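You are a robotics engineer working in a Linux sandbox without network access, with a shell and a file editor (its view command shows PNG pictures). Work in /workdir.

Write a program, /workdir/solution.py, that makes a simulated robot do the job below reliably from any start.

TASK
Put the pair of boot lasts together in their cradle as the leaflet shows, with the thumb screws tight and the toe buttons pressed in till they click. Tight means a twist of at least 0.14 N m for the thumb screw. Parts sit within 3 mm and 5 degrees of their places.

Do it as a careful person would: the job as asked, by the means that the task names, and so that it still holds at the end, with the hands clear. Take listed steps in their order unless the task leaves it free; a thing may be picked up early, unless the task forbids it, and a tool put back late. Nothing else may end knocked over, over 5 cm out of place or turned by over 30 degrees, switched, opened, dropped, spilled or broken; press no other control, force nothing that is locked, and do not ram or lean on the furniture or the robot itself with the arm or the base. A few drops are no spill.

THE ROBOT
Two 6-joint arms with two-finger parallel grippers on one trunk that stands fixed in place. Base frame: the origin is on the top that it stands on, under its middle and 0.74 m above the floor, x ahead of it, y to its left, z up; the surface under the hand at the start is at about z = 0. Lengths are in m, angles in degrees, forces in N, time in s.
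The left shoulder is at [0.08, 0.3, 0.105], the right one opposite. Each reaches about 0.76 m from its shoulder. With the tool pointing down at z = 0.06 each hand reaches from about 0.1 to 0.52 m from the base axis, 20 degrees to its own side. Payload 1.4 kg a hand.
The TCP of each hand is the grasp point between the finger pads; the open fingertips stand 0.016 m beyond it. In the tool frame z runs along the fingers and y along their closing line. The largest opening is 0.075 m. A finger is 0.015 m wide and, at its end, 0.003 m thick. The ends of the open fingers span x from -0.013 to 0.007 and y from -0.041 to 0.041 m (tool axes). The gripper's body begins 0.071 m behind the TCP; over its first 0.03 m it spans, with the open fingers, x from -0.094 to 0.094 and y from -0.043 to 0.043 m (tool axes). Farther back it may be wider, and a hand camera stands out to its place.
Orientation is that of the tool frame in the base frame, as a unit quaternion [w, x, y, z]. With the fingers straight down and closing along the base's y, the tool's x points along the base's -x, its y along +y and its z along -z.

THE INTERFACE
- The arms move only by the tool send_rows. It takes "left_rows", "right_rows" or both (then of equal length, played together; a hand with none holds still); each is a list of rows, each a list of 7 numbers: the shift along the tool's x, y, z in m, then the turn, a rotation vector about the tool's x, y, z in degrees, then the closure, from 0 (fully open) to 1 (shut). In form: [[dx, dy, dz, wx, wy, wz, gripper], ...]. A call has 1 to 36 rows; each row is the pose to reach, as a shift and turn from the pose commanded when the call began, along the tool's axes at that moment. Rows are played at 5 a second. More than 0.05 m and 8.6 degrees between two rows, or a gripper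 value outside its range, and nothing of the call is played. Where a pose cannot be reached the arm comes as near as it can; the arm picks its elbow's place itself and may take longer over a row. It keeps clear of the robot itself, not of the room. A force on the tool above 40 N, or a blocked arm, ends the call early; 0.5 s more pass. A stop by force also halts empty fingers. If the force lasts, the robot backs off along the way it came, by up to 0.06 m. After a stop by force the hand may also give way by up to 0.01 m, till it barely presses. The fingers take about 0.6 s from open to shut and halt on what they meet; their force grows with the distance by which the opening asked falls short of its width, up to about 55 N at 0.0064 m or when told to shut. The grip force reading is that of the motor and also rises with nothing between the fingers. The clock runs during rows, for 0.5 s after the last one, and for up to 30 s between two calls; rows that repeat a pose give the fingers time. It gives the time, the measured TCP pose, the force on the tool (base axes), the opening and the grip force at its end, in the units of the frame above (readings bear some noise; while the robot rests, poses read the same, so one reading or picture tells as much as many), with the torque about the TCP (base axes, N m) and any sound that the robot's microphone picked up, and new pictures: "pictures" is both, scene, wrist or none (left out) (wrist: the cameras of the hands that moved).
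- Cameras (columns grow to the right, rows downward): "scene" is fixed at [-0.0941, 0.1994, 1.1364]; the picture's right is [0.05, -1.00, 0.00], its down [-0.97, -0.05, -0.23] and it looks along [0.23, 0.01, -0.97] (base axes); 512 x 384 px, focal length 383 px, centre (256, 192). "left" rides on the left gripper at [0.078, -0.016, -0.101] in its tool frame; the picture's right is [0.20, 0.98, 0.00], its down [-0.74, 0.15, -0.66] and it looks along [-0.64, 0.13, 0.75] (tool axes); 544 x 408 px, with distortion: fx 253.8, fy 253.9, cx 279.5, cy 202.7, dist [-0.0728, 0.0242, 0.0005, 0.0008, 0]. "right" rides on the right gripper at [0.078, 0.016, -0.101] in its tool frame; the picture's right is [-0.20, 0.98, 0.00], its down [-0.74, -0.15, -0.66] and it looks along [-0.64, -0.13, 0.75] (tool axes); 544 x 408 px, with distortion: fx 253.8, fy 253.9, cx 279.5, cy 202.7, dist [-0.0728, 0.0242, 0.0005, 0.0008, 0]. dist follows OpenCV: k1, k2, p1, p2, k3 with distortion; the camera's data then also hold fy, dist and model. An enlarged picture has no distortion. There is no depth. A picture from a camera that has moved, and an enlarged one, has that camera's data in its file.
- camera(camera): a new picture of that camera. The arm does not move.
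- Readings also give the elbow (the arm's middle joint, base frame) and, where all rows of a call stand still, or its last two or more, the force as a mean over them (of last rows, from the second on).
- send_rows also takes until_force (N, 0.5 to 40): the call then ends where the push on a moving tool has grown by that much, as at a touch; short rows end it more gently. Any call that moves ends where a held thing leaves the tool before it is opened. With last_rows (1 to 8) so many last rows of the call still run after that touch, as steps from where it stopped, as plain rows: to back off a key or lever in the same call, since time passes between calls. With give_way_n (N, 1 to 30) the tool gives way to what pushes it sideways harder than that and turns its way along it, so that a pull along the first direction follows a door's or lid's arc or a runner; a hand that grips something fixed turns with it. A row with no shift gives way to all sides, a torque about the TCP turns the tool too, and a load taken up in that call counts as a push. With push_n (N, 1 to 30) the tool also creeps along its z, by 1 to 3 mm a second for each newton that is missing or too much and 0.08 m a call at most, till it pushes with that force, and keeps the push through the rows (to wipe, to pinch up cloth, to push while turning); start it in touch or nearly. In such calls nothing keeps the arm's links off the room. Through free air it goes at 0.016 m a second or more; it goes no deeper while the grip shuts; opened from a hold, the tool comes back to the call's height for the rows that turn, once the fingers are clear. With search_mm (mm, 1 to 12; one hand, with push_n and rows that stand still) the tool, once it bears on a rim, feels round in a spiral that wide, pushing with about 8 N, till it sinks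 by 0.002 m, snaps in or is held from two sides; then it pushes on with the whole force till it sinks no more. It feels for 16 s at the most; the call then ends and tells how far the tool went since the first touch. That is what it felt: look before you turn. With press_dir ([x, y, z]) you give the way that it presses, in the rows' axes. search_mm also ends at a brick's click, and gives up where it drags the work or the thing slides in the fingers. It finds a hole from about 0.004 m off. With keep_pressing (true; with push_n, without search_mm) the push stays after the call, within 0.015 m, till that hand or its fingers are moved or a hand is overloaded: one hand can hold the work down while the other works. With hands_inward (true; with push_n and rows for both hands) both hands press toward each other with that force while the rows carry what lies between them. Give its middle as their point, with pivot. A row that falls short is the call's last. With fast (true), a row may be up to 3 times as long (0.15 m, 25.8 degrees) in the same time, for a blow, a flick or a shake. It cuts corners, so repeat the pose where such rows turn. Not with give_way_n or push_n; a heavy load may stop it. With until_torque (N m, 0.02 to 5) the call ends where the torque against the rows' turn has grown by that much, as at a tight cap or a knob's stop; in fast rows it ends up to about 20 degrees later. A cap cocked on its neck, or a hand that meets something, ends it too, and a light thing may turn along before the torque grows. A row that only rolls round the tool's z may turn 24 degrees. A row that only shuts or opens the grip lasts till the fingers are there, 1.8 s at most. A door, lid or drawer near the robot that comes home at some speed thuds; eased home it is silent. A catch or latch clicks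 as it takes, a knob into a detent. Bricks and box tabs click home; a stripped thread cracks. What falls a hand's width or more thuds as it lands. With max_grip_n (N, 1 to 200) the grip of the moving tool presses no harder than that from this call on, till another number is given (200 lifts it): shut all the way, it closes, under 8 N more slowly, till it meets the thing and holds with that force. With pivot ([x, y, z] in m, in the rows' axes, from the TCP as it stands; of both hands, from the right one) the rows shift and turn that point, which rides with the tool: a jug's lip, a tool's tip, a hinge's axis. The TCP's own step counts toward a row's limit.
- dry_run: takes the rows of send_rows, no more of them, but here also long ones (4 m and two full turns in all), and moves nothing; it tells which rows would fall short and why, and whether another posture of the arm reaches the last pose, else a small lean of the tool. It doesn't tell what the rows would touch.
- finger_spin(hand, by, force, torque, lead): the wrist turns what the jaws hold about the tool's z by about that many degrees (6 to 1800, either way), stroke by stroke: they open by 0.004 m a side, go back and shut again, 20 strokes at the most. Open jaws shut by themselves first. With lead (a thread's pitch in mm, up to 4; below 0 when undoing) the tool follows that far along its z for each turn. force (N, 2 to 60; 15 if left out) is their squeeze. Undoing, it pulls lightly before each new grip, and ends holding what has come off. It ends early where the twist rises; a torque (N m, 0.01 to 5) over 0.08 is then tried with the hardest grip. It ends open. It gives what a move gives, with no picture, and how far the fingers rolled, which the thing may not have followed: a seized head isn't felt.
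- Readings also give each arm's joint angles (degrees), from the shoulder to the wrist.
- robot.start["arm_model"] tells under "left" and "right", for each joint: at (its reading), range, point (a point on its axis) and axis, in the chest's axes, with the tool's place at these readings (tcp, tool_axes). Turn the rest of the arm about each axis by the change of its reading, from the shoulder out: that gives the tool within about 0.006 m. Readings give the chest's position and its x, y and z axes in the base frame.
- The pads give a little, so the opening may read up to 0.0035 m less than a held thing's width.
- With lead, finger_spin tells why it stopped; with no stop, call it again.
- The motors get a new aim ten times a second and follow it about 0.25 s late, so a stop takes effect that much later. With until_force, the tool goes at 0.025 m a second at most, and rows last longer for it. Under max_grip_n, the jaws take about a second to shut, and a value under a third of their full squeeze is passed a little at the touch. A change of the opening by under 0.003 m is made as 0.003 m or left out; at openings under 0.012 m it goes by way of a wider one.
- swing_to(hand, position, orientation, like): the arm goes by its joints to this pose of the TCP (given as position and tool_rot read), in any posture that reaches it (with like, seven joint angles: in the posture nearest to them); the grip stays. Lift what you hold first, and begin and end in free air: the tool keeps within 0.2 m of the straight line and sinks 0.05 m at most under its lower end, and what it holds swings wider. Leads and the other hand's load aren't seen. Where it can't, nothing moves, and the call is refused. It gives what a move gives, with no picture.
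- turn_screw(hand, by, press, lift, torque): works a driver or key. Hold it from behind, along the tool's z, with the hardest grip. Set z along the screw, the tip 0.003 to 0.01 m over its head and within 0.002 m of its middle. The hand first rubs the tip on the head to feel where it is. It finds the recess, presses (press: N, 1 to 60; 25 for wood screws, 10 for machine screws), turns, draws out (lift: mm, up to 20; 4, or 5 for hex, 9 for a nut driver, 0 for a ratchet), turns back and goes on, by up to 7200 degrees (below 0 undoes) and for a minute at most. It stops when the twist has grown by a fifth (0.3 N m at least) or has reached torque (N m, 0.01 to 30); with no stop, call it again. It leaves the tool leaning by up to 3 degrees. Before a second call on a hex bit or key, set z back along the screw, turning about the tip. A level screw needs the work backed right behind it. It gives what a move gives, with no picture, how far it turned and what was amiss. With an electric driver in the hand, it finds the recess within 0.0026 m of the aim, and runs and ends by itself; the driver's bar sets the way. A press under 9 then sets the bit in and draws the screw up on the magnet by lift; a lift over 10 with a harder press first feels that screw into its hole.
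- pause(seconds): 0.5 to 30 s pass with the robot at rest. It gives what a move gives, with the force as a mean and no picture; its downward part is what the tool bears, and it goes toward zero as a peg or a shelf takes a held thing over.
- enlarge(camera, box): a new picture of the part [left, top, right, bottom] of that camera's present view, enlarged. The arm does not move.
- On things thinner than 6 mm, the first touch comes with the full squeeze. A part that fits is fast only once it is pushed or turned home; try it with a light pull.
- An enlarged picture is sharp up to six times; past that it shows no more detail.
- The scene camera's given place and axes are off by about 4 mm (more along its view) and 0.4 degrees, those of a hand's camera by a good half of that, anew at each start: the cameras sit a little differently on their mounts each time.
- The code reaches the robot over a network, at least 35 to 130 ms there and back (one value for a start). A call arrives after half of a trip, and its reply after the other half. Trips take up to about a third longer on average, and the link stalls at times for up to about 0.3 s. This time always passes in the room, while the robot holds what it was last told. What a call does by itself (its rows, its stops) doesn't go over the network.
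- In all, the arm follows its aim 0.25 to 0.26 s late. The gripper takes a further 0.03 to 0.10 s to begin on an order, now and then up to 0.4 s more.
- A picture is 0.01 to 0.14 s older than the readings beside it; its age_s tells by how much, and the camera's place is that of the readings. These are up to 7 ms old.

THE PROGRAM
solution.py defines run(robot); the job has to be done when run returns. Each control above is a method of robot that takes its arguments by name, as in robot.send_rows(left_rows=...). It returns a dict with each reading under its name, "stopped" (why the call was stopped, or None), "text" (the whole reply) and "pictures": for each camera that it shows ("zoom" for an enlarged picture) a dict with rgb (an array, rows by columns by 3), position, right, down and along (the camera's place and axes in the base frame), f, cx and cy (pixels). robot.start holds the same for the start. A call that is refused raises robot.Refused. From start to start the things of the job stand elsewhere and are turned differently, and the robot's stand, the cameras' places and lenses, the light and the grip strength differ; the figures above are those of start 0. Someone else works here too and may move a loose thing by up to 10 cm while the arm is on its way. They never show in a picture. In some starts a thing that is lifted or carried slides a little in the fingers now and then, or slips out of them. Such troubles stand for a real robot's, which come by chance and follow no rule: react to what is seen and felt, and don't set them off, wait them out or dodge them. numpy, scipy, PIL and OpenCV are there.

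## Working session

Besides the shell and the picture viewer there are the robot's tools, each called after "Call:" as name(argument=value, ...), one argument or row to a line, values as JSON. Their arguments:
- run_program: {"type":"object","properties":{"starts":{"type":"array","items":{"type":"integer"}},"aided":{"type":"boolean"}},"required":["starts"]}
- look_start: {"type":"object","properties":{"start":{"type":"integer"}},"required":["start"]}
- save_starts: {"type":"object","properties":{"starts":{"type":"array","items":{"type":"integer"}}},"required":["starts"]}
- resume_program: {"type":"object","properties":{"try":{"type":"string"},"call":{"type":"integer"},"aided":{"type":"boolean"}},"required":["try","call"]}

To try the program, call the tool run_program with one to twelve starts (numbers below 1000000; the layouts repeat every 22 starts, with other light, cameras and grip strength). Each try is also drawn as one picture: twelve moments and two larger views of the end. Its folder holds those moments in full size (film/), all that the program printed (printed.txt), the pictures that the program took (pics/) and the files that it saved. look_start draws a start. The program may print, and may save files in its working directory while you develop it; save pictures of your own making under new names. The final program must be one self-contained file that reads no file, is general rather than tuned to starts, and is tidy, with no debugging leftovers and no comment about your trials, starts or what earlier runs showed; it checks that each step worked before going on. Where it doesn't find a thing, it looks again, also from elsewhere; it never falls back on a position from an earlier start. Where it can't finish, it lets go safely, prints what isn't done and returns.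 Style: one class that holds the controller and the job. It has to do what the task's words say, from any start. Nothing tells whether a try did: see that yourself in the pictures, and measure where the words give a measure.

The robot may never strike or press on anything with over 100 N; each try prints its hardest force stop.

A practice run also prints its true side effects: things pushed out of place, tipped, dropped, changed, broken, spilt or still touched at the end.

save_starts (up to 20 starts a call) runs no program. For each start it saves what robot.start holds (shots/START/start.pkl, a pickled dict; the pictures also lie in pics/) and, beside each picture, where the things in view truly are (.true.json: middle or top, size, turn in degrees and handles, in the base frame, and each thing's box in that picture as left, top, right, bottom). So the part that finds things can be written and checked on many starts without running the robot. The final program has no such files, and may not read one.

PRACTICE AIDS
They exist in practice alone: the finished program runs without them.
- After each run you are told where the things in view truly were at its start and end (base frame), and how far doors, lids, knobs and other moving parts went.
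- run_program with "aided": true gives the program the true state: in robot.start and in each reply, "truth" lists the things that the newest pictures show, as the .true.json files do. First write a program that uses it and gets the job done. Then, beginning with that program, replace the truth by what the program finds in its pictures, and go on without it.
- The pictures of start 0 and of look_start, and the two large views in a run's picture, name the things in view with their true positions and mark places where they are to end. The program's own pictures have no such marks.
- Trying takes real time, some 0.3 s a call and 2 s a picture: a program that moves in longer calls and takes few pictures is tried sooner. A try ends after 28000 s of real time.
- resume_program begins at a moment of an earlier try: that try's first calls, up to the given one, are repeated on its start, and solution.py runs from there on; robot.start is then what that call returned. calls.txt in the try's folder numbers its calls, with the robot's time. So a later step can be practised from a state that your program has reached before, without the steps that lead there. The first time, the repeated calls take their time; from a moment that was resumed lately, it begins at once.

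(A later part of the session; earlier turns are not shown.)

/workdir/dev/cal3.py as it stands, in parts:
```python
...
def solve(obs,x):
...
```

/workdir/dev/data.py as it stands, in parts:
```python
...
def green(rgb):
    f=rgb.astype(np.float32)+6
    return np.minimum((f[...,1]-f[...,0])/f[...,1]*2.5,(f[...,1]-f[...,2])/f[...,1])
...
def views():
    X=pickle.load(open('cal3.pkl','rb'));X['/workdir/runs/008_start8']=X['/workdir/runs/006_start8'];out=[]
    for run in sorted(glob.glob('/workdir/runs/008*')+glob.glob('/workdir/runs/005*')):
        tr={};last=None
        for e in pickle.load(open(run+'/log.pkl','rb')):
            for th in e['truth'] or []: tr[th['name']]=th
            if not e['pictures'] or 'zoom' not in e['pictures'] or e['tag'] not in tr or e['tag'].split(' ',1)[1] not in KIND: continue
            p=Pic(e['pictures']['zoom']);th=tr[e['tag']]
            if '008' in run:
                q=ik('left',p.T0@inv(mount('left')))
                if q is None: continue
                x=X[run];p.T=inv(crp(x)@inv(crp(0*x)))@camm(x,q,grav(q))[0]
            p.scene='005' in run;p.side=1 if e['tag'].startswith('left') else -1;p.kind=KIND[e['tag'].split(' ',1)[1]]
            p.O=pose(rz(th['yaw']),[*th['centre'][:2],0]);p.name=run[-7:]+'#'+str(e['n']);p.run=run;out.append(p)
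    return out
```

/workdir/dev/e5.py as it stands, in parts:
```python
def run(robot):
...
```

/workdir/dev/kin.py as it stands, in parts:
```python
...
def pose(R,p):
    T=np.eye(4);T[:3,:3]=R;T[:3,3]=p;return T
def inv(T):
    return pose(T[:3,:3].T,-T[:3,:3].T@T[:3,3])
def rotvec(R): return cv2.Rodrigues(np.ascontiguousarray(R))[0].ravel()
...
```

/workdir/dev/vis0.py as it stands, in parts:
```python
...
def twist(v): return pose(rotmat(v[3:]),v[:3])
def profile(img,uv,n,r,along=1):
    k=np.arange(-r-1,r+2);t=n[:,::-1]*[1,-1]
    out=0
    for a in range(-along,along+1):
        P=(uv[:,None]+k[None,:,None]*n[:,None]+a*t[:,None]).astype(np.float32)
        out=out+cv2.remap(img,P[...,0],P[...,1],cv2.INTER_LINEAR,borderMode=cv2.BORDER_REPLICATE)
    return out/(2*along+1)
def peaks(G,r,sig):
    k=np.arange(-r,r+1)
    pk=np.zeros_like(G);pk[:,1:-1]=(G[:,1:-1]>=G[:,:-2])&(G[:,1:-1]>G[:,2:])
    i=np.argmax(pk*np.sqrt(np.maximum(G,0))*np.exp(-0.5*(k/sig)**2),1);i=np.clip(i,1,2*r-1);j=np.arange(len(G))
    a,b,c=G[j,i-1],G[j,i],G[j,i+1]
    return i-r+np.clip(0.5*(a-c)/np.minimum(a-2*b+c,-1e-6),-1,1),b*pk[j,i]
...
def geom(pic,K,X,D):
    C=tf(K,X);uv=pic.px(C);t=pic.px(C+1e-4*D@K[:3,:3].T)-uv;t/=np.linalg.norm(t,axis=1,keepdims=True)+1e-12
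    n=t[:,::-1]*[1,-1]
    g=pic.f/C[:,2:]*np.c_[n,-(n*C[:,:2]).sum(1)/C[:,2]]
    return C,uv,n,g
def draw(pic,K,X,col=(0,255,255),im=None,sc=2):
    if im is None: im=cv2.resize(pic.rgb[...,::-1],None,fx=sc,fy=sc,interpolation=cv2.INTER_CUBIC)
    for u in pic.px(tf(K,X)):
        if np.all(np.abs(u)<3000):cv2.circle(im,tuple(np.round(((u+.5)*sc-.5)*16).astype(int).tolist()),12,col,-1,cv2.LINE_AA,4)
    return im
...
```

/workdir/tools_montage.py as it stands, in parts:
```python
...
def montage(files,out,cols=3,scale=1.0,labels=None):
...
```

View /workdir/tmp/m.png

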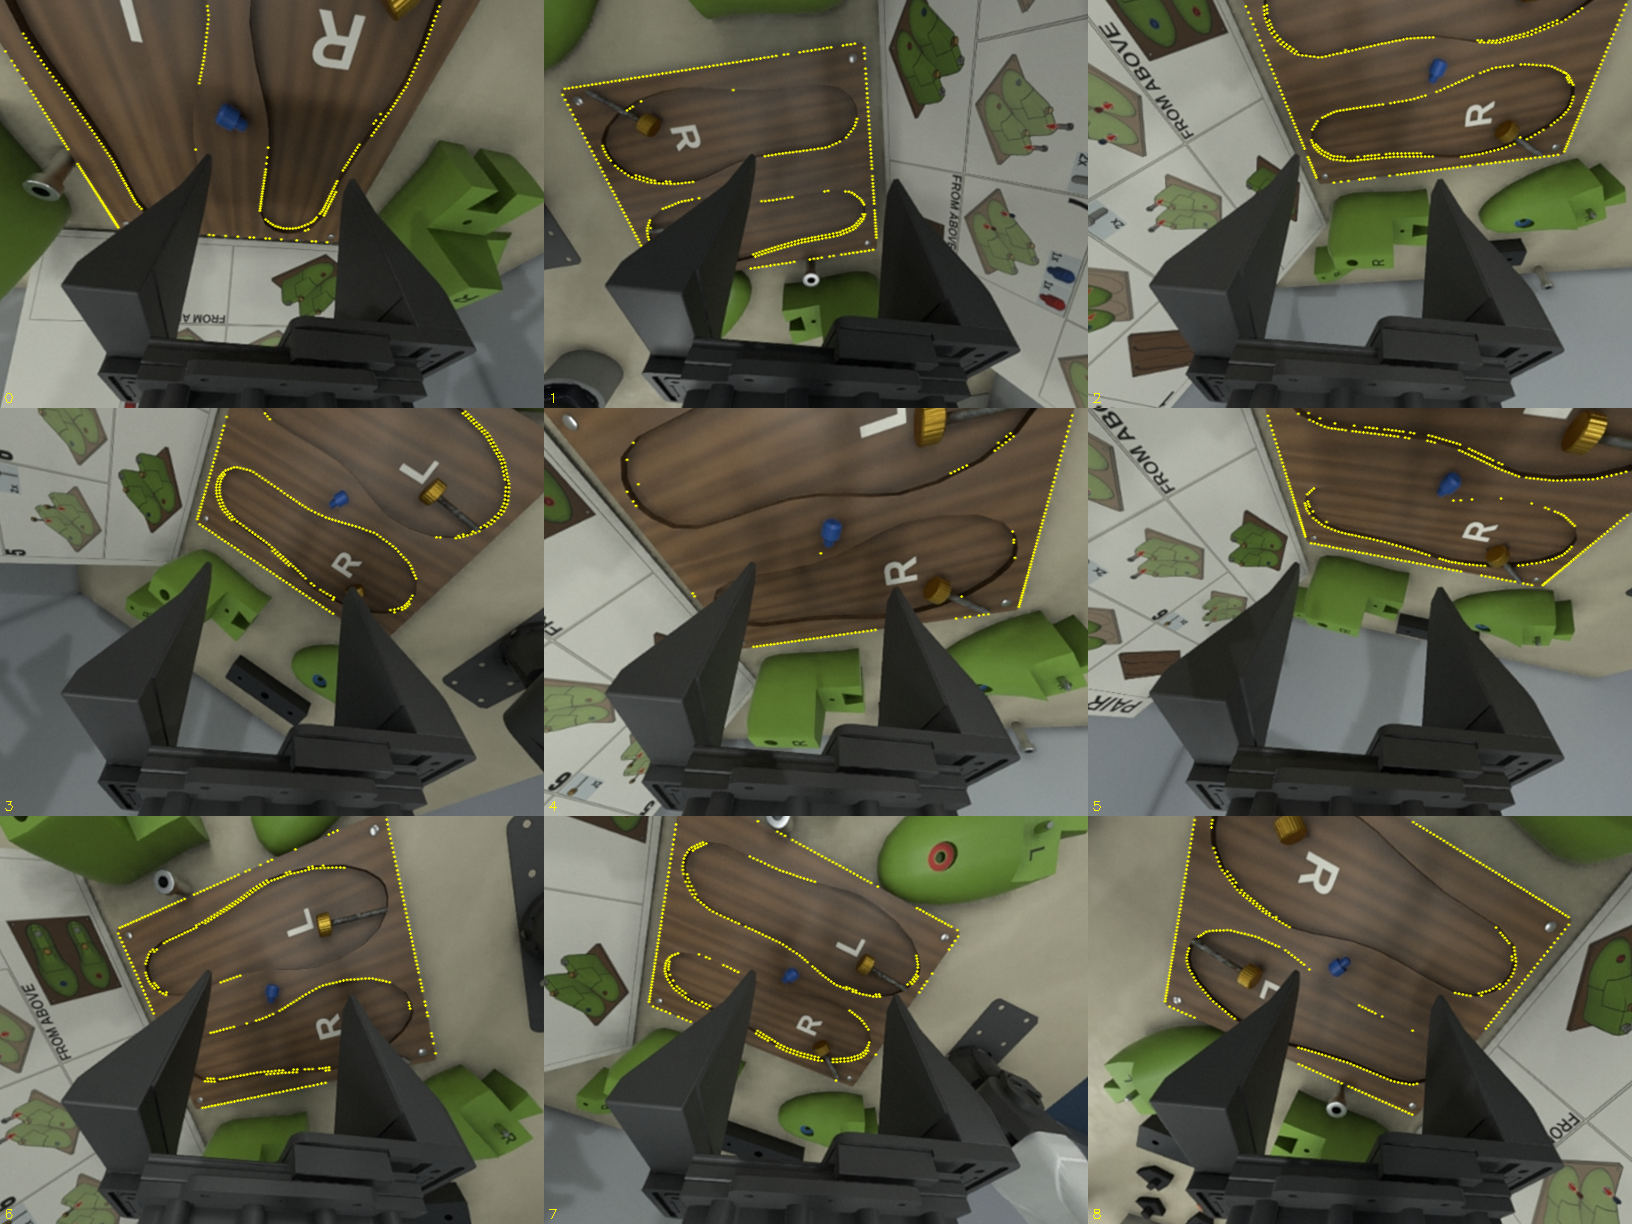

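```bash
cd /workdir/dev && sed -i "s/e\['tag'\].split(' ',1)\[1\] not in KIND/e['tag'].split(' ',1)[-1] not in KIND/" data.py && rm /workdir/tmp/m.png; export OMP_NUM_THREADS=1 OPENBLAS_NUM_THREADS=1; time python3 t.py
```

```text
real	0m8.764s
user	0m7.480s
sys	0m1.283s
```

View /workdir/tmp/m.png

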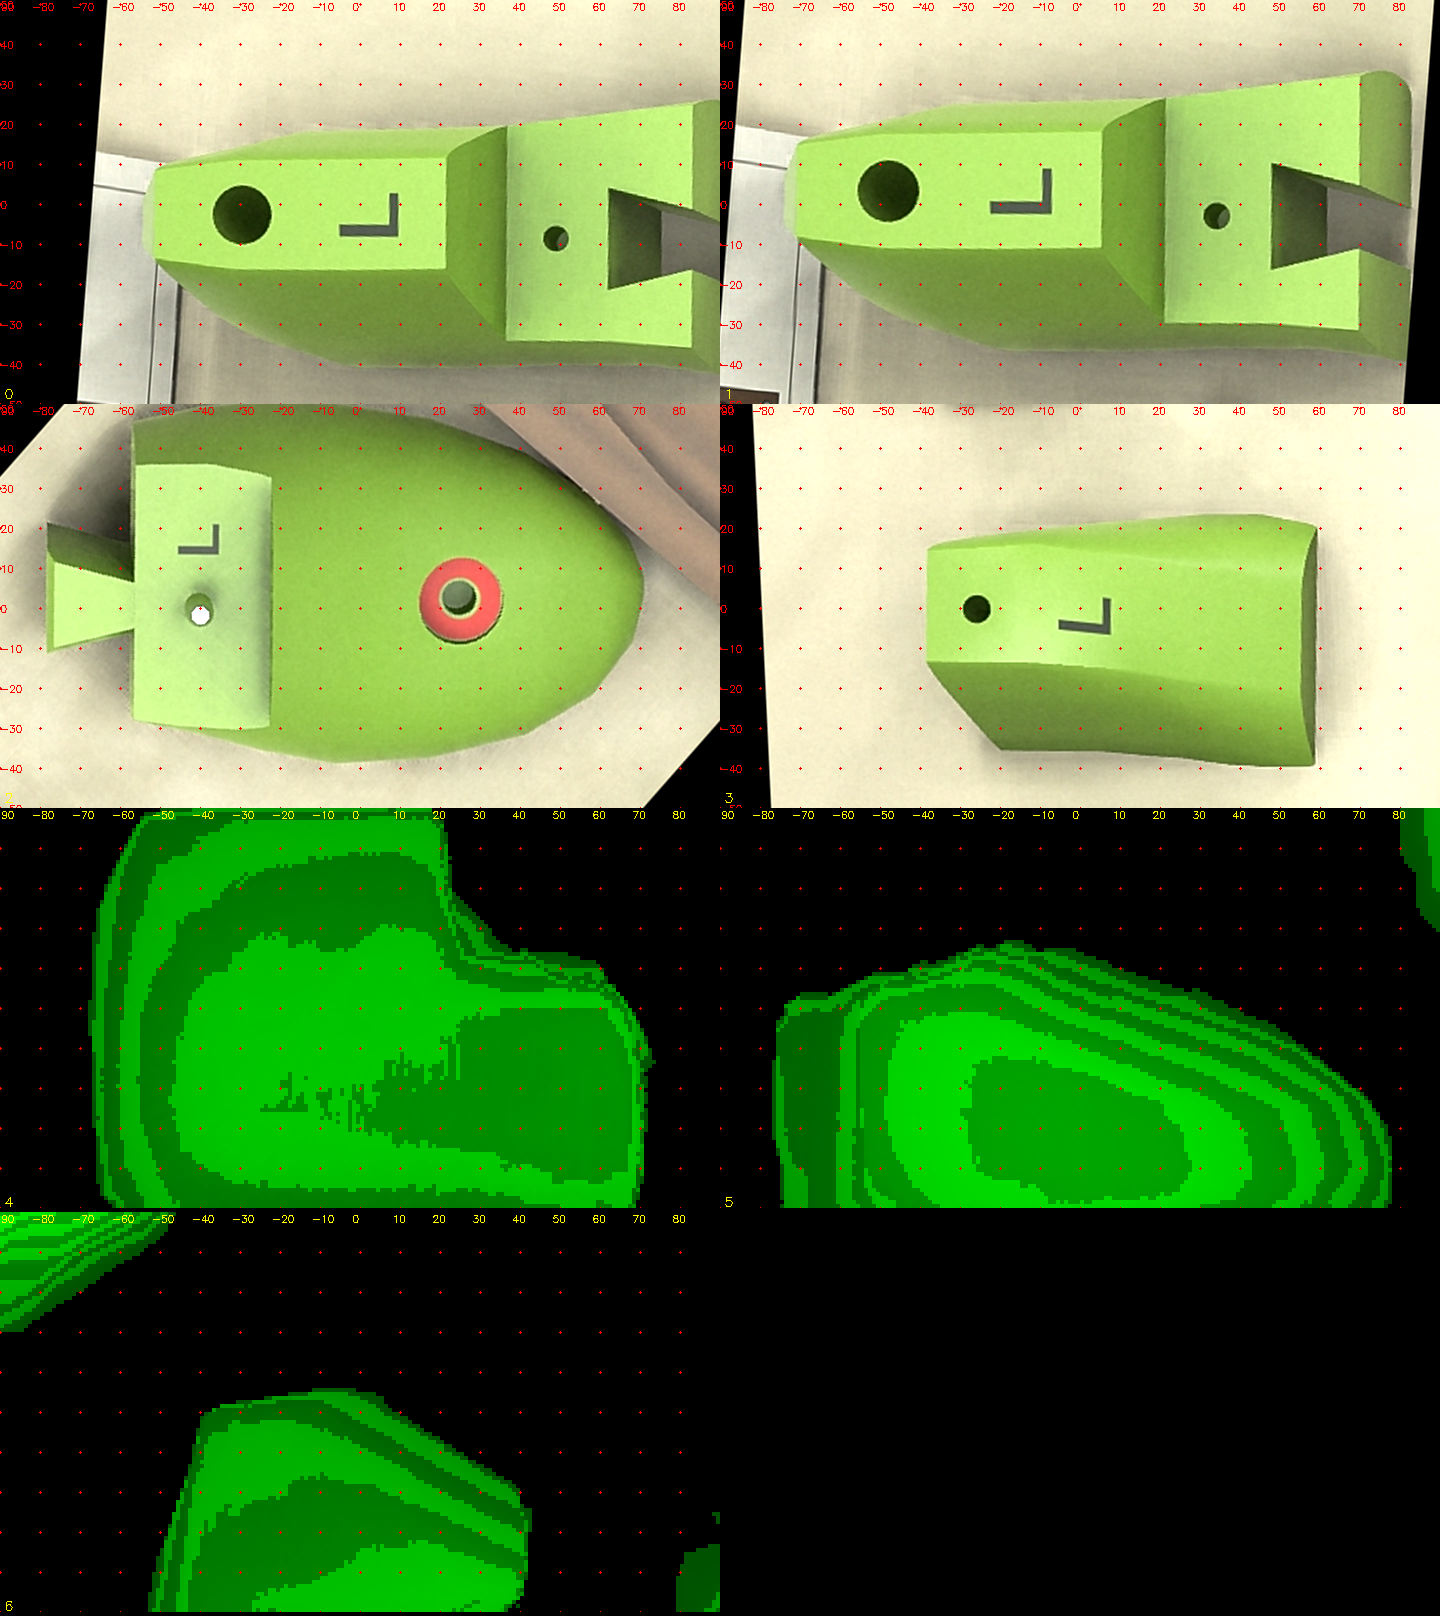

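```bash
cd /workdir/dev && cat > t.py <<'E'
from data import *
V=views();ims=[];lab=[]
for kind in ['fore','instep']:
    P=[p for p in V if p.kind==kind and not p.scene]
    def d(p):
        e=tf(inv(p.O),p.T[:3,3])*[1,p.side,1];return e/np.linalg.norm(e)
    for w in ([[0,1,.2],[-1,0,.4],[-.6,-.6,.5],[1,0,.3]] if kind=='fore' else [[0,1,.2],[1,0,.3],[.3,-1,.5],[-1,0,.5]]):
        p=max(P,key=lambda p:d(p)@w);ims.append(np.clip(p.rgb[::-1,::-1,::-1]*1.5,0,255).astype(np.uint8));lab.append(p.name+str(d(p).round(1)))
montage(ims,'/workdir/tmp/m.png',4,0.9,lab)
E
rm /workdir/tmp/m.png; python3 t.py
```

```text
(no output)
```

View /workdir/tmp/m.png

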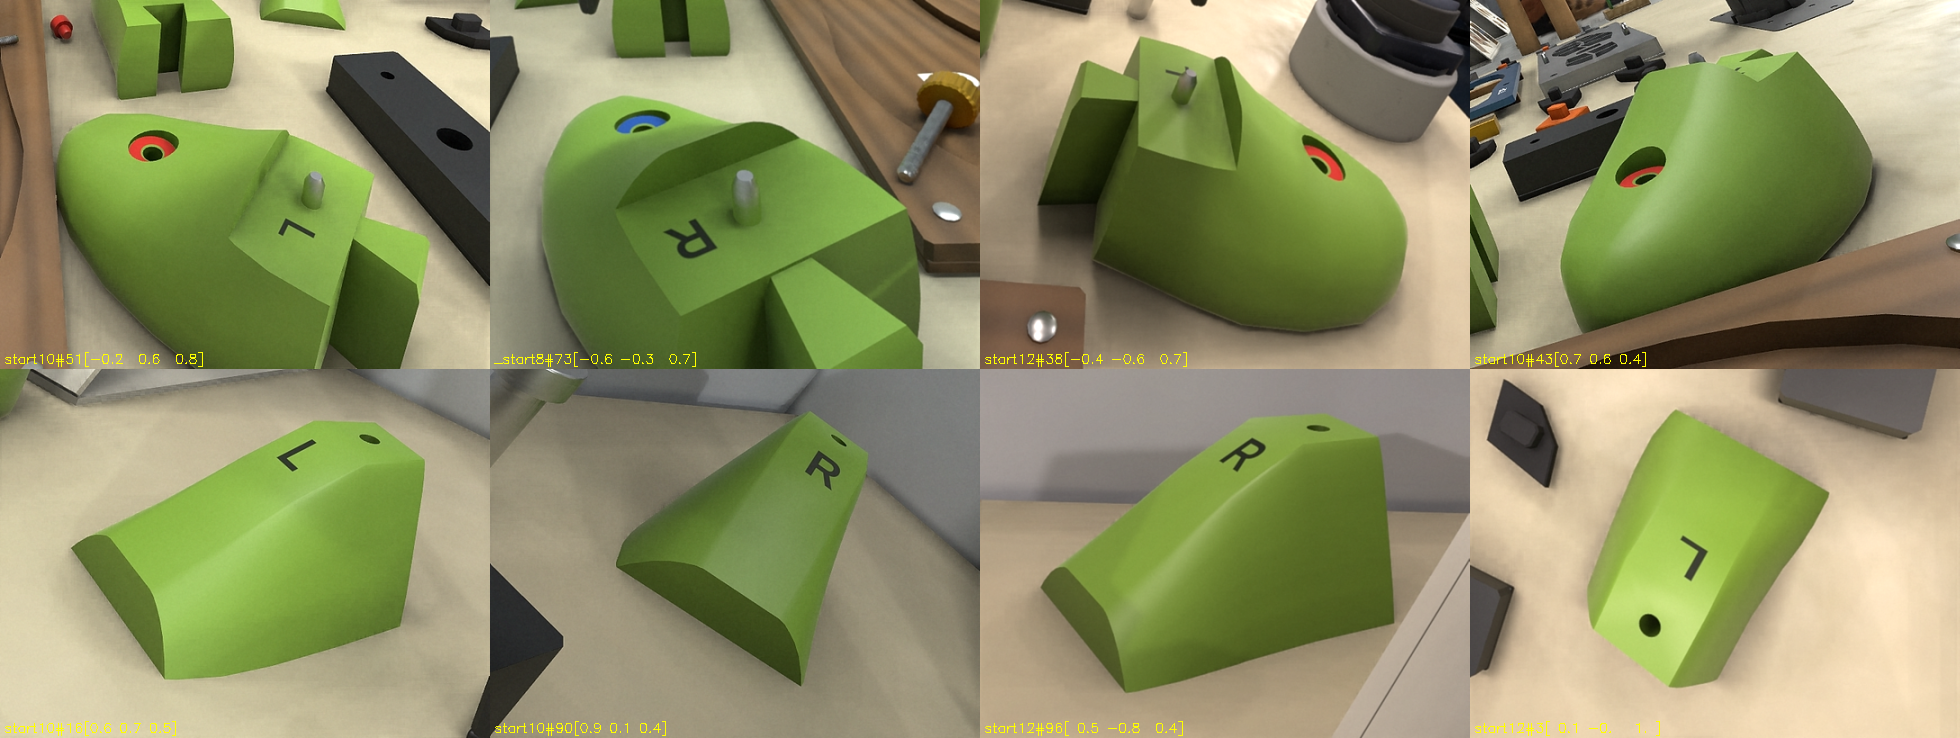

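```bash
cd /workdir/dev && cat > shapes.py <<'E'
from kin import *
from types import SimpleNamespace as Record
LEVELS=np.array([0,.07,.18,.32,.48,.64,.78,.9,.97,1])
def flank(LOFT,u,side,low=0.,high=1e3):
    i=int(np.clip(np.searchsorted(LOFT[:,0],u)-1,0,len(LOFT)-2))
    row=LOFT[i]+(LOFT[i+1]-LOFT[i])*(u-LOFT[i,0])/(LOFT[i+1,0]-LOFT[i,0])
    z=low+LEVELS*(min(high,row[1])-low)
    return np.c_[np.full(len(z),u),np.interp(z,LEVELS*row[1],row[2:12] if side>0 else row[12:]),z]
def circle(x,y,z,r,n=20):
    a=np.arange(n)*2*np.pi/n
    return np.c_[x+r*np.cos(a),y+r*np.sin(a),np.broadcast_to(z,n)]
class Mesh:
    def __init__(s): s.V=[];s.n=0;s.tri=[];s.smooth=[];s.hard=[];s.deep=[]
    def add(s,P):
        P=np.asarray(P,float);i=s.n+np.arange(P.size//3).reshape(P.shape[:-1]);s.V.append(P.reshape(-1,3));s.n+=P.size//3;return i
    def skin(s,rings,caps=(False,False)):
        g=s.add(rings);h=np.roll(g,-1,1)
        t=np.r_[np.stack([g[:-1],h[:-1],h[1:]],-1).reshape(-1,3),np.stack([g[:-1],h[1:],g[1:]],-1).reshape(-1,3)]
        cs=[np.c_[np.full(len(r)-2,r[0]),r[1:-1],r[2:]] for r in(g[0][::-1],g[-1])]
        V=np.concatenate(s.V);flip=np.linalg.det(V[np.r_[t,cs[0],cs[1]]]-V[g].mean((0,1))).sum()<0
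        for f,sm in zip([t]+cs,(True,)+caps): s.tri.append(f[:,::-1] if flip else f);s.smooth+=[sm]*len(f)
        return g
    def line(s,i,closed=False,deep=False):
        i=list(i)+list(i[:1] if closed else []);e=list(zip(i[:-1],i[1:]));s.hard+=e;s.deep+=[deep]*len(e)
    def done(s,side=1,well=None,topo=True):
        V=np.concatenate(s.V)*[1e-3,side*1e-3,1e-3]
        if not topo:return V
        tri=np.concatenate(s.tri)[:,::side];hard={frozenset(e) for e in s.hard};adj={}
        for f in np.flatnonzero(s.smooth):
            for k in range(3): adj.setdefault(frozenset((tri[f,k],tri[f,k-1])),[]).append(f)
        soft=np.array([[*e,*f] for e,f in adj.items() if len(f)==2 and e not in hard]).reshape(-1,4)
        return Record(V=V,tri=tri,soft=soft,hard=np.array(s.hard),deep=np.array(s.deep),well=well)
def build(kind,side,L,d,topo=True):
    m=Mesh();K=len(LEVELS);U=L[:,0];deck=d['deck'];well=None
    ring=lambda u,lo=0.,hi=1e3:np.r_[flank(L,u,1,lo,hi),flank(L,u,-1,lo,hi)[::-1]]
    def ridges(g,ks=(0,K-1,K,-1)):
        for k in ks:m.line(g[:,k])
    wall,joint,step=U[5],U[8],U[10]
    if kind=='heel':
        g=m.skin([ring(u) for u in U[:6]],(True,False));ridges(g,(0,-1));ridges(g[2:],(K-1,K));m.line(g[2,K-1:K+1]);m.line(g[0,[0,-1]])
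        m.line(m.add(ring(wall,deck)),True)
        g=m.skin([ring(u,0,deck) for u in(wall,d['slot'])]);ridges(g);b=[]
        for sg in(1,-1):
            R=[]
            for u,w in((d['slot'],d['slotw']),(joint,d['mouth'])):
                f=flank(L,u,sg,0,deck);R.append(np.r_[f,np.c_[f[:,0],np.full(K,d['axis']+sg*w),f[::-1,2]]])
            g=m.skin(R);ridges(g);m.line(g[1],True);m.line(g[0,[K,-1]]);b.append(g[0,[K,-1]])
        m.line([b[0][0],b[1][0]]);m.line([b[0][1],b[1][1]])
        m.line(m.add(circle(d['bore'],d['borev'],L[3,1],d['borer'])),True);m.line(m.add(circle(d['nut'],d['nutv'],deck,d['nutr'],12)),True)
    if kind=='instep':
        g=m.skin([ring(u,deck)-[0,0,deck] for u in[wall+d['gap'],*U[6:10],step-d['gap2']]]);ridges(g,(0,-1));ridges(g[:3],(K-1,K));m.line(g[0],True);m.line(g[-1],True)
        m.line(m.add(circle(d['hole'],d['holev'],L[5,1]-deck,d['holer'],12)),True)
    if kind=='fore':
        g=m.skin([ring(u,0,deck) for u in[joint+d['gap3'],U[9],step]]);ridges(g);m.line(g[0],True)
        g=m.skin([ring(u) for u in U[10:]],(False,True));ridges(g,(0,-1));m.line(g[-1,[0,-1]]);m.line(m.add(ring(step,deck)),True)
        R=[[[u,d['axis2']+sg*w,z] for u,w,sg in((joint+d['gap3'],a,1),(e,b,1),(e,b,-1),(joint+d['gap3'],a,-1))] for z,e,a,b in((0,d['ten'],d['neck'],d['tenw']),(d['lead'],d['ten'],d['neck'],d['tenw']),(d['tenh'],d['ten2'],d['neck2'],d['tenw2']))]
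        g=m.skin(R);ridges(g,range(4));m.line(g[0]);m.line(g[2])
        g=m.skin([circle(d['pin'],d['pinv'],z,r,10) for z,r in((deck,d['pinr']),(d['pinz'],d['pinr']),(d['pinh'],d['pinr2']))]);m.line(g[2],True)
        c=circle(d['sock'],d['sockv'],0,d['sockr']);c[:,2]=np.interp(c[:,0],U,L[:,1])+d['sockdz'];m.line(m.add(c),True)
        for r in('ringo','ringi'):m.line(m.add(circle(d['sock'],d['sockv'],d['sockz'],d[r],16)),True,True)
        well=np.array([d['sock'],side*d['sockv'],c[:,2].mean(),d['sockr']-1])*1e-3
    return m.done(side,well,topo)
def hidden(C,tris,slack=0.002):
    "C: points, tris: triangles, both in the camera frame"
    n=np.cross(tris[:,1]-tris[:,0],tris[:,2]-tris[:,0]);d=(n*tris[:,0]).sum(1);k=d<-1e-12
    t,n,d=tris[k].astype(np.float32),n[k].astype(np.float32),d[k].astype(np.float32);R=(C/np.linalg.norm(C,axis=1,keepdims=True)).astype(np.float32)
    ins=np.ones((len(C),len(t)),bool)
    for i in range(3):
        e=np.cross(t[:,i],t[:,i-2]);e/=np.linalg.norm(e,axis=1,keepdims=True)+1e-20;ins&=R@e.T<1e-5
    i,j=np.nonzero(ins);dist=d[j]/np.minimum((R[i]*n[j]).sum(1),-1e-20)
    out=np.zeros(len(C),bool);out[i[dist<np.linalg.norm(C[i],axis=1)-slack]]=True
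    return out
def outline(sh,K,pic,gap=5,others=None):
    V=sh.V@K[:3,:3].T+K[:3,3];T=V[sh.tri];n=np.cross(T[:,1]-T[:,0],T[:,2]-T[:,0]);front=(n*T[:,0]).sum(1)<0
    so=sh.soft[front[sh.soft[:,2]]!=front[sh.soft[:,3]]];E=np.r_[sh.hard,so[:,:2]];deep=np.r_[sh.deep,np.zeros(len(so),bool)]
    n/=np.linalg.norm(n,axis=1,keepdims=True)+1e-20;out=np.r_[np.zeros((len(sh.hard),3)),n[so[:,2]]+n[so[:,3]]]
    ok=(V[E,2]>0.02).all(1);E,deep,out=E[ok],deep[ok],out[ok]
    ln=np.minimum(np.linalg.norm(pic.px(V[E[:,0]])-pic.px(V[E[:,1]]),axis=1),2000)/gap
    cs=np.cumsum(ln);s=np.arange(0.5,cs[-1] if len(cs) else 0);i=np.searchsorted(cs,s);t=1-(cs[i]-s)/ln[i]
    E,deep,out=E[i],deep[i],out[i];X=sh.V[E[:,0]]*(1-t[:,None])+sh.V[E[:,1]]*t[:,None];D=sh.V[E[:,1]]-sh.V[E[:,0]];D/=np.linalg.norm(D,axis=1,keepdims=True)
    Y=X.copy();ok=np.ones(len(X),bool)
    if deep.any():
        ray=inv(K)[:3,3]-X[deep];Y[deep]+=ray*((sh.well[2]-X[deep,2])/ray[:,2])[:,None];ok[deep]=(np.linalg.norm(Y[deep,:2]-sh.well[:2],axis=1)<sh.well[3])&(ray[:,2]>0);Y[deep]+=ray*0.03
    C=Y@K[:3,:3].T+K[:3,3];uv=pic.px(C);ok&=(uv>3).all(1)&(uv[:,0]<pic.w-4)&(uv[:,1]<pic.h-4)
    ok[ok]=~hidden((C+out*5e-5)[ok],T if others is None else np.r_[T,others])
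    return X[ok],D[ok],E[ok],t[ok],(i>=np.count_nonzero((V[sh.hard,2]>0.02).all(1)))[ok]
def init():
    U=[0,4,15,35,60,88,105,117,137,155,171,190,215,240,257,266,270]
    H=[55,78,98,98,98,98,98,96,84,72,62,54,47,39,32,26,20]
    vl=[4,13.5,25,31,31.5,32.7,35,37,40.5,44.3,46.3,45.3,41.3,32.5,21,11,3]
    vr=[-4,-13.5,-25,-31,-31,-30.3,-30.3,-30.5,-33.3,-38.3,-42.7,-47,-45.7,-40,-30,-17.5,-5]
    top=[2,6,12,14,14.5,14.3,14.3,14.5,16,18,19,19,18,15,10,6,2]
    rows=[]
    for u,h,a,b,t in zip(U,H,vl,vr,top):
        c,w=(a+b)/2,(a-b)/2;f=np.clip((u-105)/66,0,1)
        g=(1-f)*np.array([.86,.94,1,.97,.83,.62,.4,.19,.06,0])+f*np.array([.88,.94,.98,1,.97,.88,.72,.45,.17,0])
        ww=t+(w-t)*g;rows.append(np.r_[u,h,c+ww,c-ww])
    d=dict(deck=50,slot=115,slotw=13.1,mouth=7.6,axis=2.5,axis2=2.5,bore=37,borev=0,borer=7.3,nut=101,nutv=1.5,nutr=3.2,gap=.3,gap2=.3,gap3=.3,hole=101,holev=1.5,holer=3.5,ten=115.5,neck=7.3,tenw=12.4,lead=44,tenh=50,ten2=117,neck2=5.8,tenw2=10.7,pin=153,pinv=2.5,pinr=3.5,pinz=57,pinh=62,pinr2=2.3,sock=220,sockv=-2,sockr=10.5,sockdz=0,sockz=39,ringo=10,ringi=4.3)
    return np.array(rows),{k:float(v) for k,v in d.items()}
CENTRE={'heel':[68.5,3.6,0],'fore':[192.6,-0.3,0],'instep':[129.5,2,0]}
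E
cat > fit1.py <<'E'
from data import *
from shapes import *
def feats(p):
    g=p.g;p.F=np.dstack([g.mean(-1),2.5*(g[...,1]-g[...,0]),1.2*(g[...,1]-g[...,2])]);p.gr=np.clip(green(g),0.05,0.45)
def match(p,K,sh,r,coarse):
    X,D,E,t,soft=outline(sh,K,p,8 if coarse else 4)
    if len(X)<10:return None
    C,uv,n,g=geom(p,K,X,D)
    if coarse:
        m=np.zeros((p.h,p.w),np.uint8)
        for tr in np.clip(p.px(tf(K,sh.V)),-2000,3000)[sh.tri].round().astype(np.int32):cv2.fillConvexPoly(m,tr,1)
        a=profile(m.astype(np.float32),uv,n,2,0);pol=np.round(a[:,-1]-a[:,0])
        P=profile(p.gr,uv,n,r);G=np.maximum((P[:,2:]-P[:,:-2])*pol[:,None],0)
        off,s=peaks(G,r,r*.7);w=np.clip(s/0.12,0,1)*(s>0.04)
    else:
        P=profile(p.F,uv,n,r);G=np.linalg.norm(P[:,2:]-P[:,:-2],axis=-1)/(P[...,0].mean(1,keepdims=True)+15)
        off,s=peaks(G,r,r*.7);w=np.clip(s/0.12,0,1)*(s>0.04)
    return dict(X=X,D=D,E=E,t=t,tgt=uv+off[:,None]*n,n=n,w0=w,soft=soft,pol=pol if coarse else None)
def track(p,sh,sched,K):
    for r,coarse in sched:
        m=match(p,K,sh,r,coarse)
        if m is None:return K,None
        for it in range(4):
            C,uv,_,g=geom(p,K,m['X'],m['D']);e=((m['tgt']-uv)*m['n']).sum(1);J=np.c_[g,np.cross(C,g)]
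            sc=max(p.sc,r*0.6*0.7**it);w=m['w0']/(1+(e/sc)**2)**2
            E=p.K0@inv(K);e0=np.r_[E[:3,3],rotvec(E[:3,:3])];k=1/(sc*sc*10)
            K=twist(np.linalg.solve(k*J.T@(J*w[:,None])+p.W,k*J.T@(w*e)+p.W@e0))@K
    C,uv,_,g=geom(p,K,m['X'],m['D']);e=((m['tgt']-uv)*m['n']).sum(1)
    m.update(e=e,g=g,J=np.c_[g,np.cross(C,g)],w=m['w0']/(1+(e/p.sc)**2)**2);return K,m
def pack(L,d):return np.r_[L.ravel(),list(d.values())]
def unpack(x,L,d):return x[:L.size].reshape(L.shape),dict(zip(d,x[L.size:]))
if __name__=='__main__':
    V=views();L,d=init();x0=pack(L,d);x=x0.copy()
    for p in V:
        feats(p);p.K0=inv(p.T)@p.O@pose(np.eye(3),-np.array(CENTRE[p.kind])*[1e-3,p.side*1e-3,0]);p.K=p.K0.copy()
        c=tf(inv(p.T),p.O[:3,3]);A=np.eye(6);A[:3,3:]=np.array([[0,-c[2],c[1]],[c[2],0,-c[0]],[-c[1],c[0],0]])
        s=0.006 if p.scene else 0.004 if p.run.endswith('t8') else 0.002
        p.W=np.linalg.inv(A@np.diag([s*s]*3+[np.radians(.6)**2]*3)@A.T);p.mm=c[2]/p.f*1e3
    ns,nk=len(L),len(LEVELS);idx=np.arange(L.size).reshape(L.shape);rows=[]
    def reg(ix,co,sd):
        r=np.zeros(len(x));r[ix]=np.array(co)/sd;rows.append(r)
    for i in range(len(x)):reg([i],[1],3.0)
    for i in range(ns):
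        reg([idx[i,0]],[1],0.01 if i in(0,8) else 1.5)
        for o in(2,12):
            for k in range(1,nk-1):
                a,b=LEVELS[k]-LEVELS[k-1],LEVELS[k+1]-LEVELS[k];reg(idx[i,o+k-1:o+k+2],[b/(a+b),-1,a/(a+b)],0.35)
            if 0<i<ns-1:
                a,b=L[i,0]-L[i-1,0],L[i+1,0]-L[i,0]
                for k in range(nk):reg(idx[i-1:i+2,o+k],[b/(a+b),-1,a/(a+b)],0.7)
        for k in range(1,nk-1):reg([idx[i,2+k],idx[i,12+k],idx[i,1+k],idx[i,11+k],idx[i,3+k],idx[i,13+k]],[1,1,-.5,-.5,-.5,-.5],0.15)
    for i in(2,3,4,5,6):reg([idx[i,1]],[1],0.01)
    R=np.array(rows);RR=R.T@R
    for it in range(14):
        L,d=unpack(x,L,d);SH={(k,s):build(k,s,L,d) for k in CENTRE for s in(1,-1)}
        dV={}
        for k in CENTRE:
            v0=SH[k,1].V;dV[k]=np.stack([(build(k,1,*unpack(x+0.01*np.eye(len(x))[j],L,d),False)-v0)/0.01 for j in range(len(x))],-1).astype(np.float32)
        A=RR.copy();b=-RR@(x-x0);es=[];used=0
        for p in V:
            tol=[1.5,1,.8,.6,.5,.4,.3,.3,.25,.2,.2,.2,.2,.2][it];p.sc=max(0.5,tol/p.mm);px=lambda mm:int(np.clip(mm/p.mm,3,60))
            p.K,m=track(p,SH[p.kind,p.side],([(px(10),1),(px(6),1),(px(4),1)] if it in(0,3,6) else [])+[(px(tol*3),0)]*2,p.K if it not in(3,6) else p.K0);p.m=m
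            if m is None or len(m['w'])<80 or m['w'].mean()<0.3:p.use=0;continue
            p.use=1;used+=1;gO=m['g']@p.K[:3,:3]*[1,p.side,1];v=dV[p.kind]
            Js=np.einsum('ni,nij->nj',gO,v[m['E'][:,0]]*(1-m['t'][:,None,None])+v[m['E'][:,1]]*m['t'][:,None,None])
            w=m['w']/(p.sc**2*6);J=m['J'];E=p.K0@inv(p.K);e0=np.r_[E[:3,3],rotvec(E[:3,:3])]
            Hp=J.T@(J*w[:,None])+p.W;B=Js.T@(J*w[:,None]);G=B@np.linalg.inv(Hp)
            A+=Js.T@(Js*w[:,None])-G@B.T;b+=Js.T@(w*m['e'])-G@(J.T@(w*m['e'])+p.W@e0);es.append(np.abs(m['e'][m['w0']>.5])*p.mm)
        x=x+np.linalg.solve(A,b);print(it,used,len(V),np.median(np.concatenate(es)).round(3),flush=True)
    L,d=unpack(x,L,d);pickle.dump((L,d,[(p.K,p.use) for p in V]),open('fit1.pkl','wb'))
    print(L.round(1));print({k:round(float(v),2) for k,v in d.items()})
    ims=[]
    for k in CENTRE:
        for p in [p for p in V if p.kind==k and p.use and not p.scene][::6][:4]:
            im=draw(p,p.K,p.m['X'][p.m['w']>.3],sc=1);ims.append(draw(p,p.K,p.m['X'][p.m['w']<=.3],(0,0,255),im,sc=1))
    montage(ims,'/workdir/tmp/m.png',4,0.9)
E
rm /workdir/tmp/m.png; export OMP_NUM_THREADS=1 OPENBLAS_NUM_THREADS=1; time python3 fit1.py
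```

```text
0 150 169 0.473
1 148 169 0.245
2 148 169 0.159
3 143 169 0.121
4 141 169 0.096
5 141 169 0.081
6 139 169 0.073
7 140 169 0.066
8 140 169 0.062
9 138 169 0.058
10 138 169 0.056
11 138 169 0.055
12 138 169 0.055
13 138 169 0.055
[[  0.   45.9   4.2   4.3   4.4   4.3   4.    3.5   3.    2.5   2.1   1.9  -4.2  -4.3  -4.3  -4.2  -3.8  -3.3  -2.8  -2.3  -2.   -1.7]
 [  3.8  77.4  12.8  13.4  13.8  13.6  12.5  10.8   9.1   7.5   6.5   5.9 -12.6 -13.3 -13.7 -13.4 -12.3 -10.7  -9.   -7.4  -6.4  -5.9]
 [ 15.   98.   23.1  24.4  25.   24.5  22.9  20.1  17.1  14.3  12.3  11.1 -23.  -24.3 -25.  -24.5 -22.8 -20.  -17.  -14.3 -12.3 -11.1]
 [ 35.   98.   28.5  30.4  31.2  30.6  28.4  25.   21.1  17.7  15.3  13.8 -28.3 -30.2 -31.  -30.4 -28.2 -24.8 -21.  -17.6 -15.2 -13.7]
 [ 60.6  98.   29.3  31.2  32.1  31.4  29.2  25.7  21.8  18.2  15.8  14.2 -28.4 -30.3 -31.  -30.4 -28.1 -24.7 -21.1 -17.7 -15.4 -13.7]
 [ 88.2  98.   30.3  32.4  33.3  32.8  30.3  26.7  22.5  19.   16.5  14.7 -27.4 -29.3 -30.1 -29.7 -27.5 -24.1 -20.4 -17.2 -14.9 -13.3]
 [103.3  98.   32.6  34.3  35.4  34.9  32.4  28.3  24.1  20.2  17.5  15.7 -27.1 -28.8 -30.1 -29.7 -27.5 -23.8 -20.1 -16.8 -14.6 -13.3]
 [115.1  97.9  34.4  36.5  37.3  36.5  34.   29.9  25.4  21.4  18.5  16.6 -27.2 -29.3 -30.1 -29.6 -27.5 -24.2 -20.5 -17.2 -14.9 -13.3]
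 [137.   84.7  38.7  40.6  41.1  40.4  37.9  34.4  29.3  24.3  20.4  17.9 -30.6 -32.5 -33.  -32.4 -30.4 -27.6 -23.4 -19.3 -16.2 -14.2]
 [155.1  72.8  43.1  44.8  45.3  44.4  41.8  37.8  32.8  26.6  21.2  17.7 -36.1 -37.6 -38.1 -37.4 -35.3 -31.9 -27.5 -22.  -17.3 -14.4]
 [171.2  61.9  45.1  46.6  47.1  46.3  43.9  40.1  34.7  27.2  20.1  15.3 -41.1 -42.6 -42.9 -42.2 -40.  -36.5 -31.7 -24.7 -18.2 -13.8]
 [190.6  49.3  44.1  45.5  45.9  45.3  43.1  39.8  34.4  26.6  18.8  14.  -45.4 -46.7 -47.  -46.3 -44.  -40.3 -34.9 -27.5 -20.  -15.6]
 [215.5  39.2  40.3  41.5  41.9  41.3  39.5  36.4  31.8  24.9  17.9  13.8 -44.1 -45.5 -45.9 -45.2 -43.1 -39.7 -34.7 -27.5 -20.2 -15.8]
 [240.2  33.3  31.7  32.7  33.   32.6  31.1  28.7  25.2  19.8  14.4  11.2 -38.6 -39.6 -40.  -39.4 -37.6 -34.6 -30.5 -24.4 -18.3 -14.5]
 [257.3  28.7  20.8  21.6  21.8  21.6  20.6  18.8  16.4  12.5   8.5   6.2 -28.9 -29.6 -29.7 -29.3 -28.  -25.7 -22.5 -17.8 -13.2 -10.3]
 [267.1  22.   10.8  11.1  11.3  11.2  10.6   9.7   8.4   6.4   4.3   3.2 -16.9 -17.2 -17.2 -16.9 -16.  -14.5 -12.7  -9.9  -7.2  -5.5]
 [270.3  16.3   3.5   3.4   3.3   3.1   2.9   2.6   2.1   1.6   1.1   0.9  -5.5  -5.3  -4.9  -4.5  -4.   -3.3  -2.4  -1.3  -0.4   0.2]]
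{'deck': 49.92, 'slot': 114.99, 'slotw': 13.47, 'mouth': 7.95, 'axis': 0.09, 'axis2': -0.0, 'bore': 37.08, 'borev': 0.03, 'borer': 7.39, 'nut': 101.26, 'nutv': 0.09, 'nutr': 3.34, 'gap': -0.01, 'gap2': 0.5, 'gap3': 0.13, 'hole': 100.84, 'holev': 0.0, 'holer': 3.58, 'ten': 115.11, 'neck': 7.51, 'tenw': 13.02, 'lead': 44.32, 'tenh': 48.91, 'ten2': 116.87, 'neck2': 5.74, 'tenw2': 10.8, 'pin': 153.29, 'pinv': 1.93, 'pinr': 3.23, 'pinz': 56.26, 'pinh': 59.86, 'pinr2': 2.15, 'sock': 220.35, 'sockv': -0.0, 'sockr': 11.04, 'sockdz': 0.6, 'sockz': 34.26, 'ringo': 10.72, 'ringi': 5.36}
real	0m38.748s
user	0m37.278s
sys	0m1.451s
```

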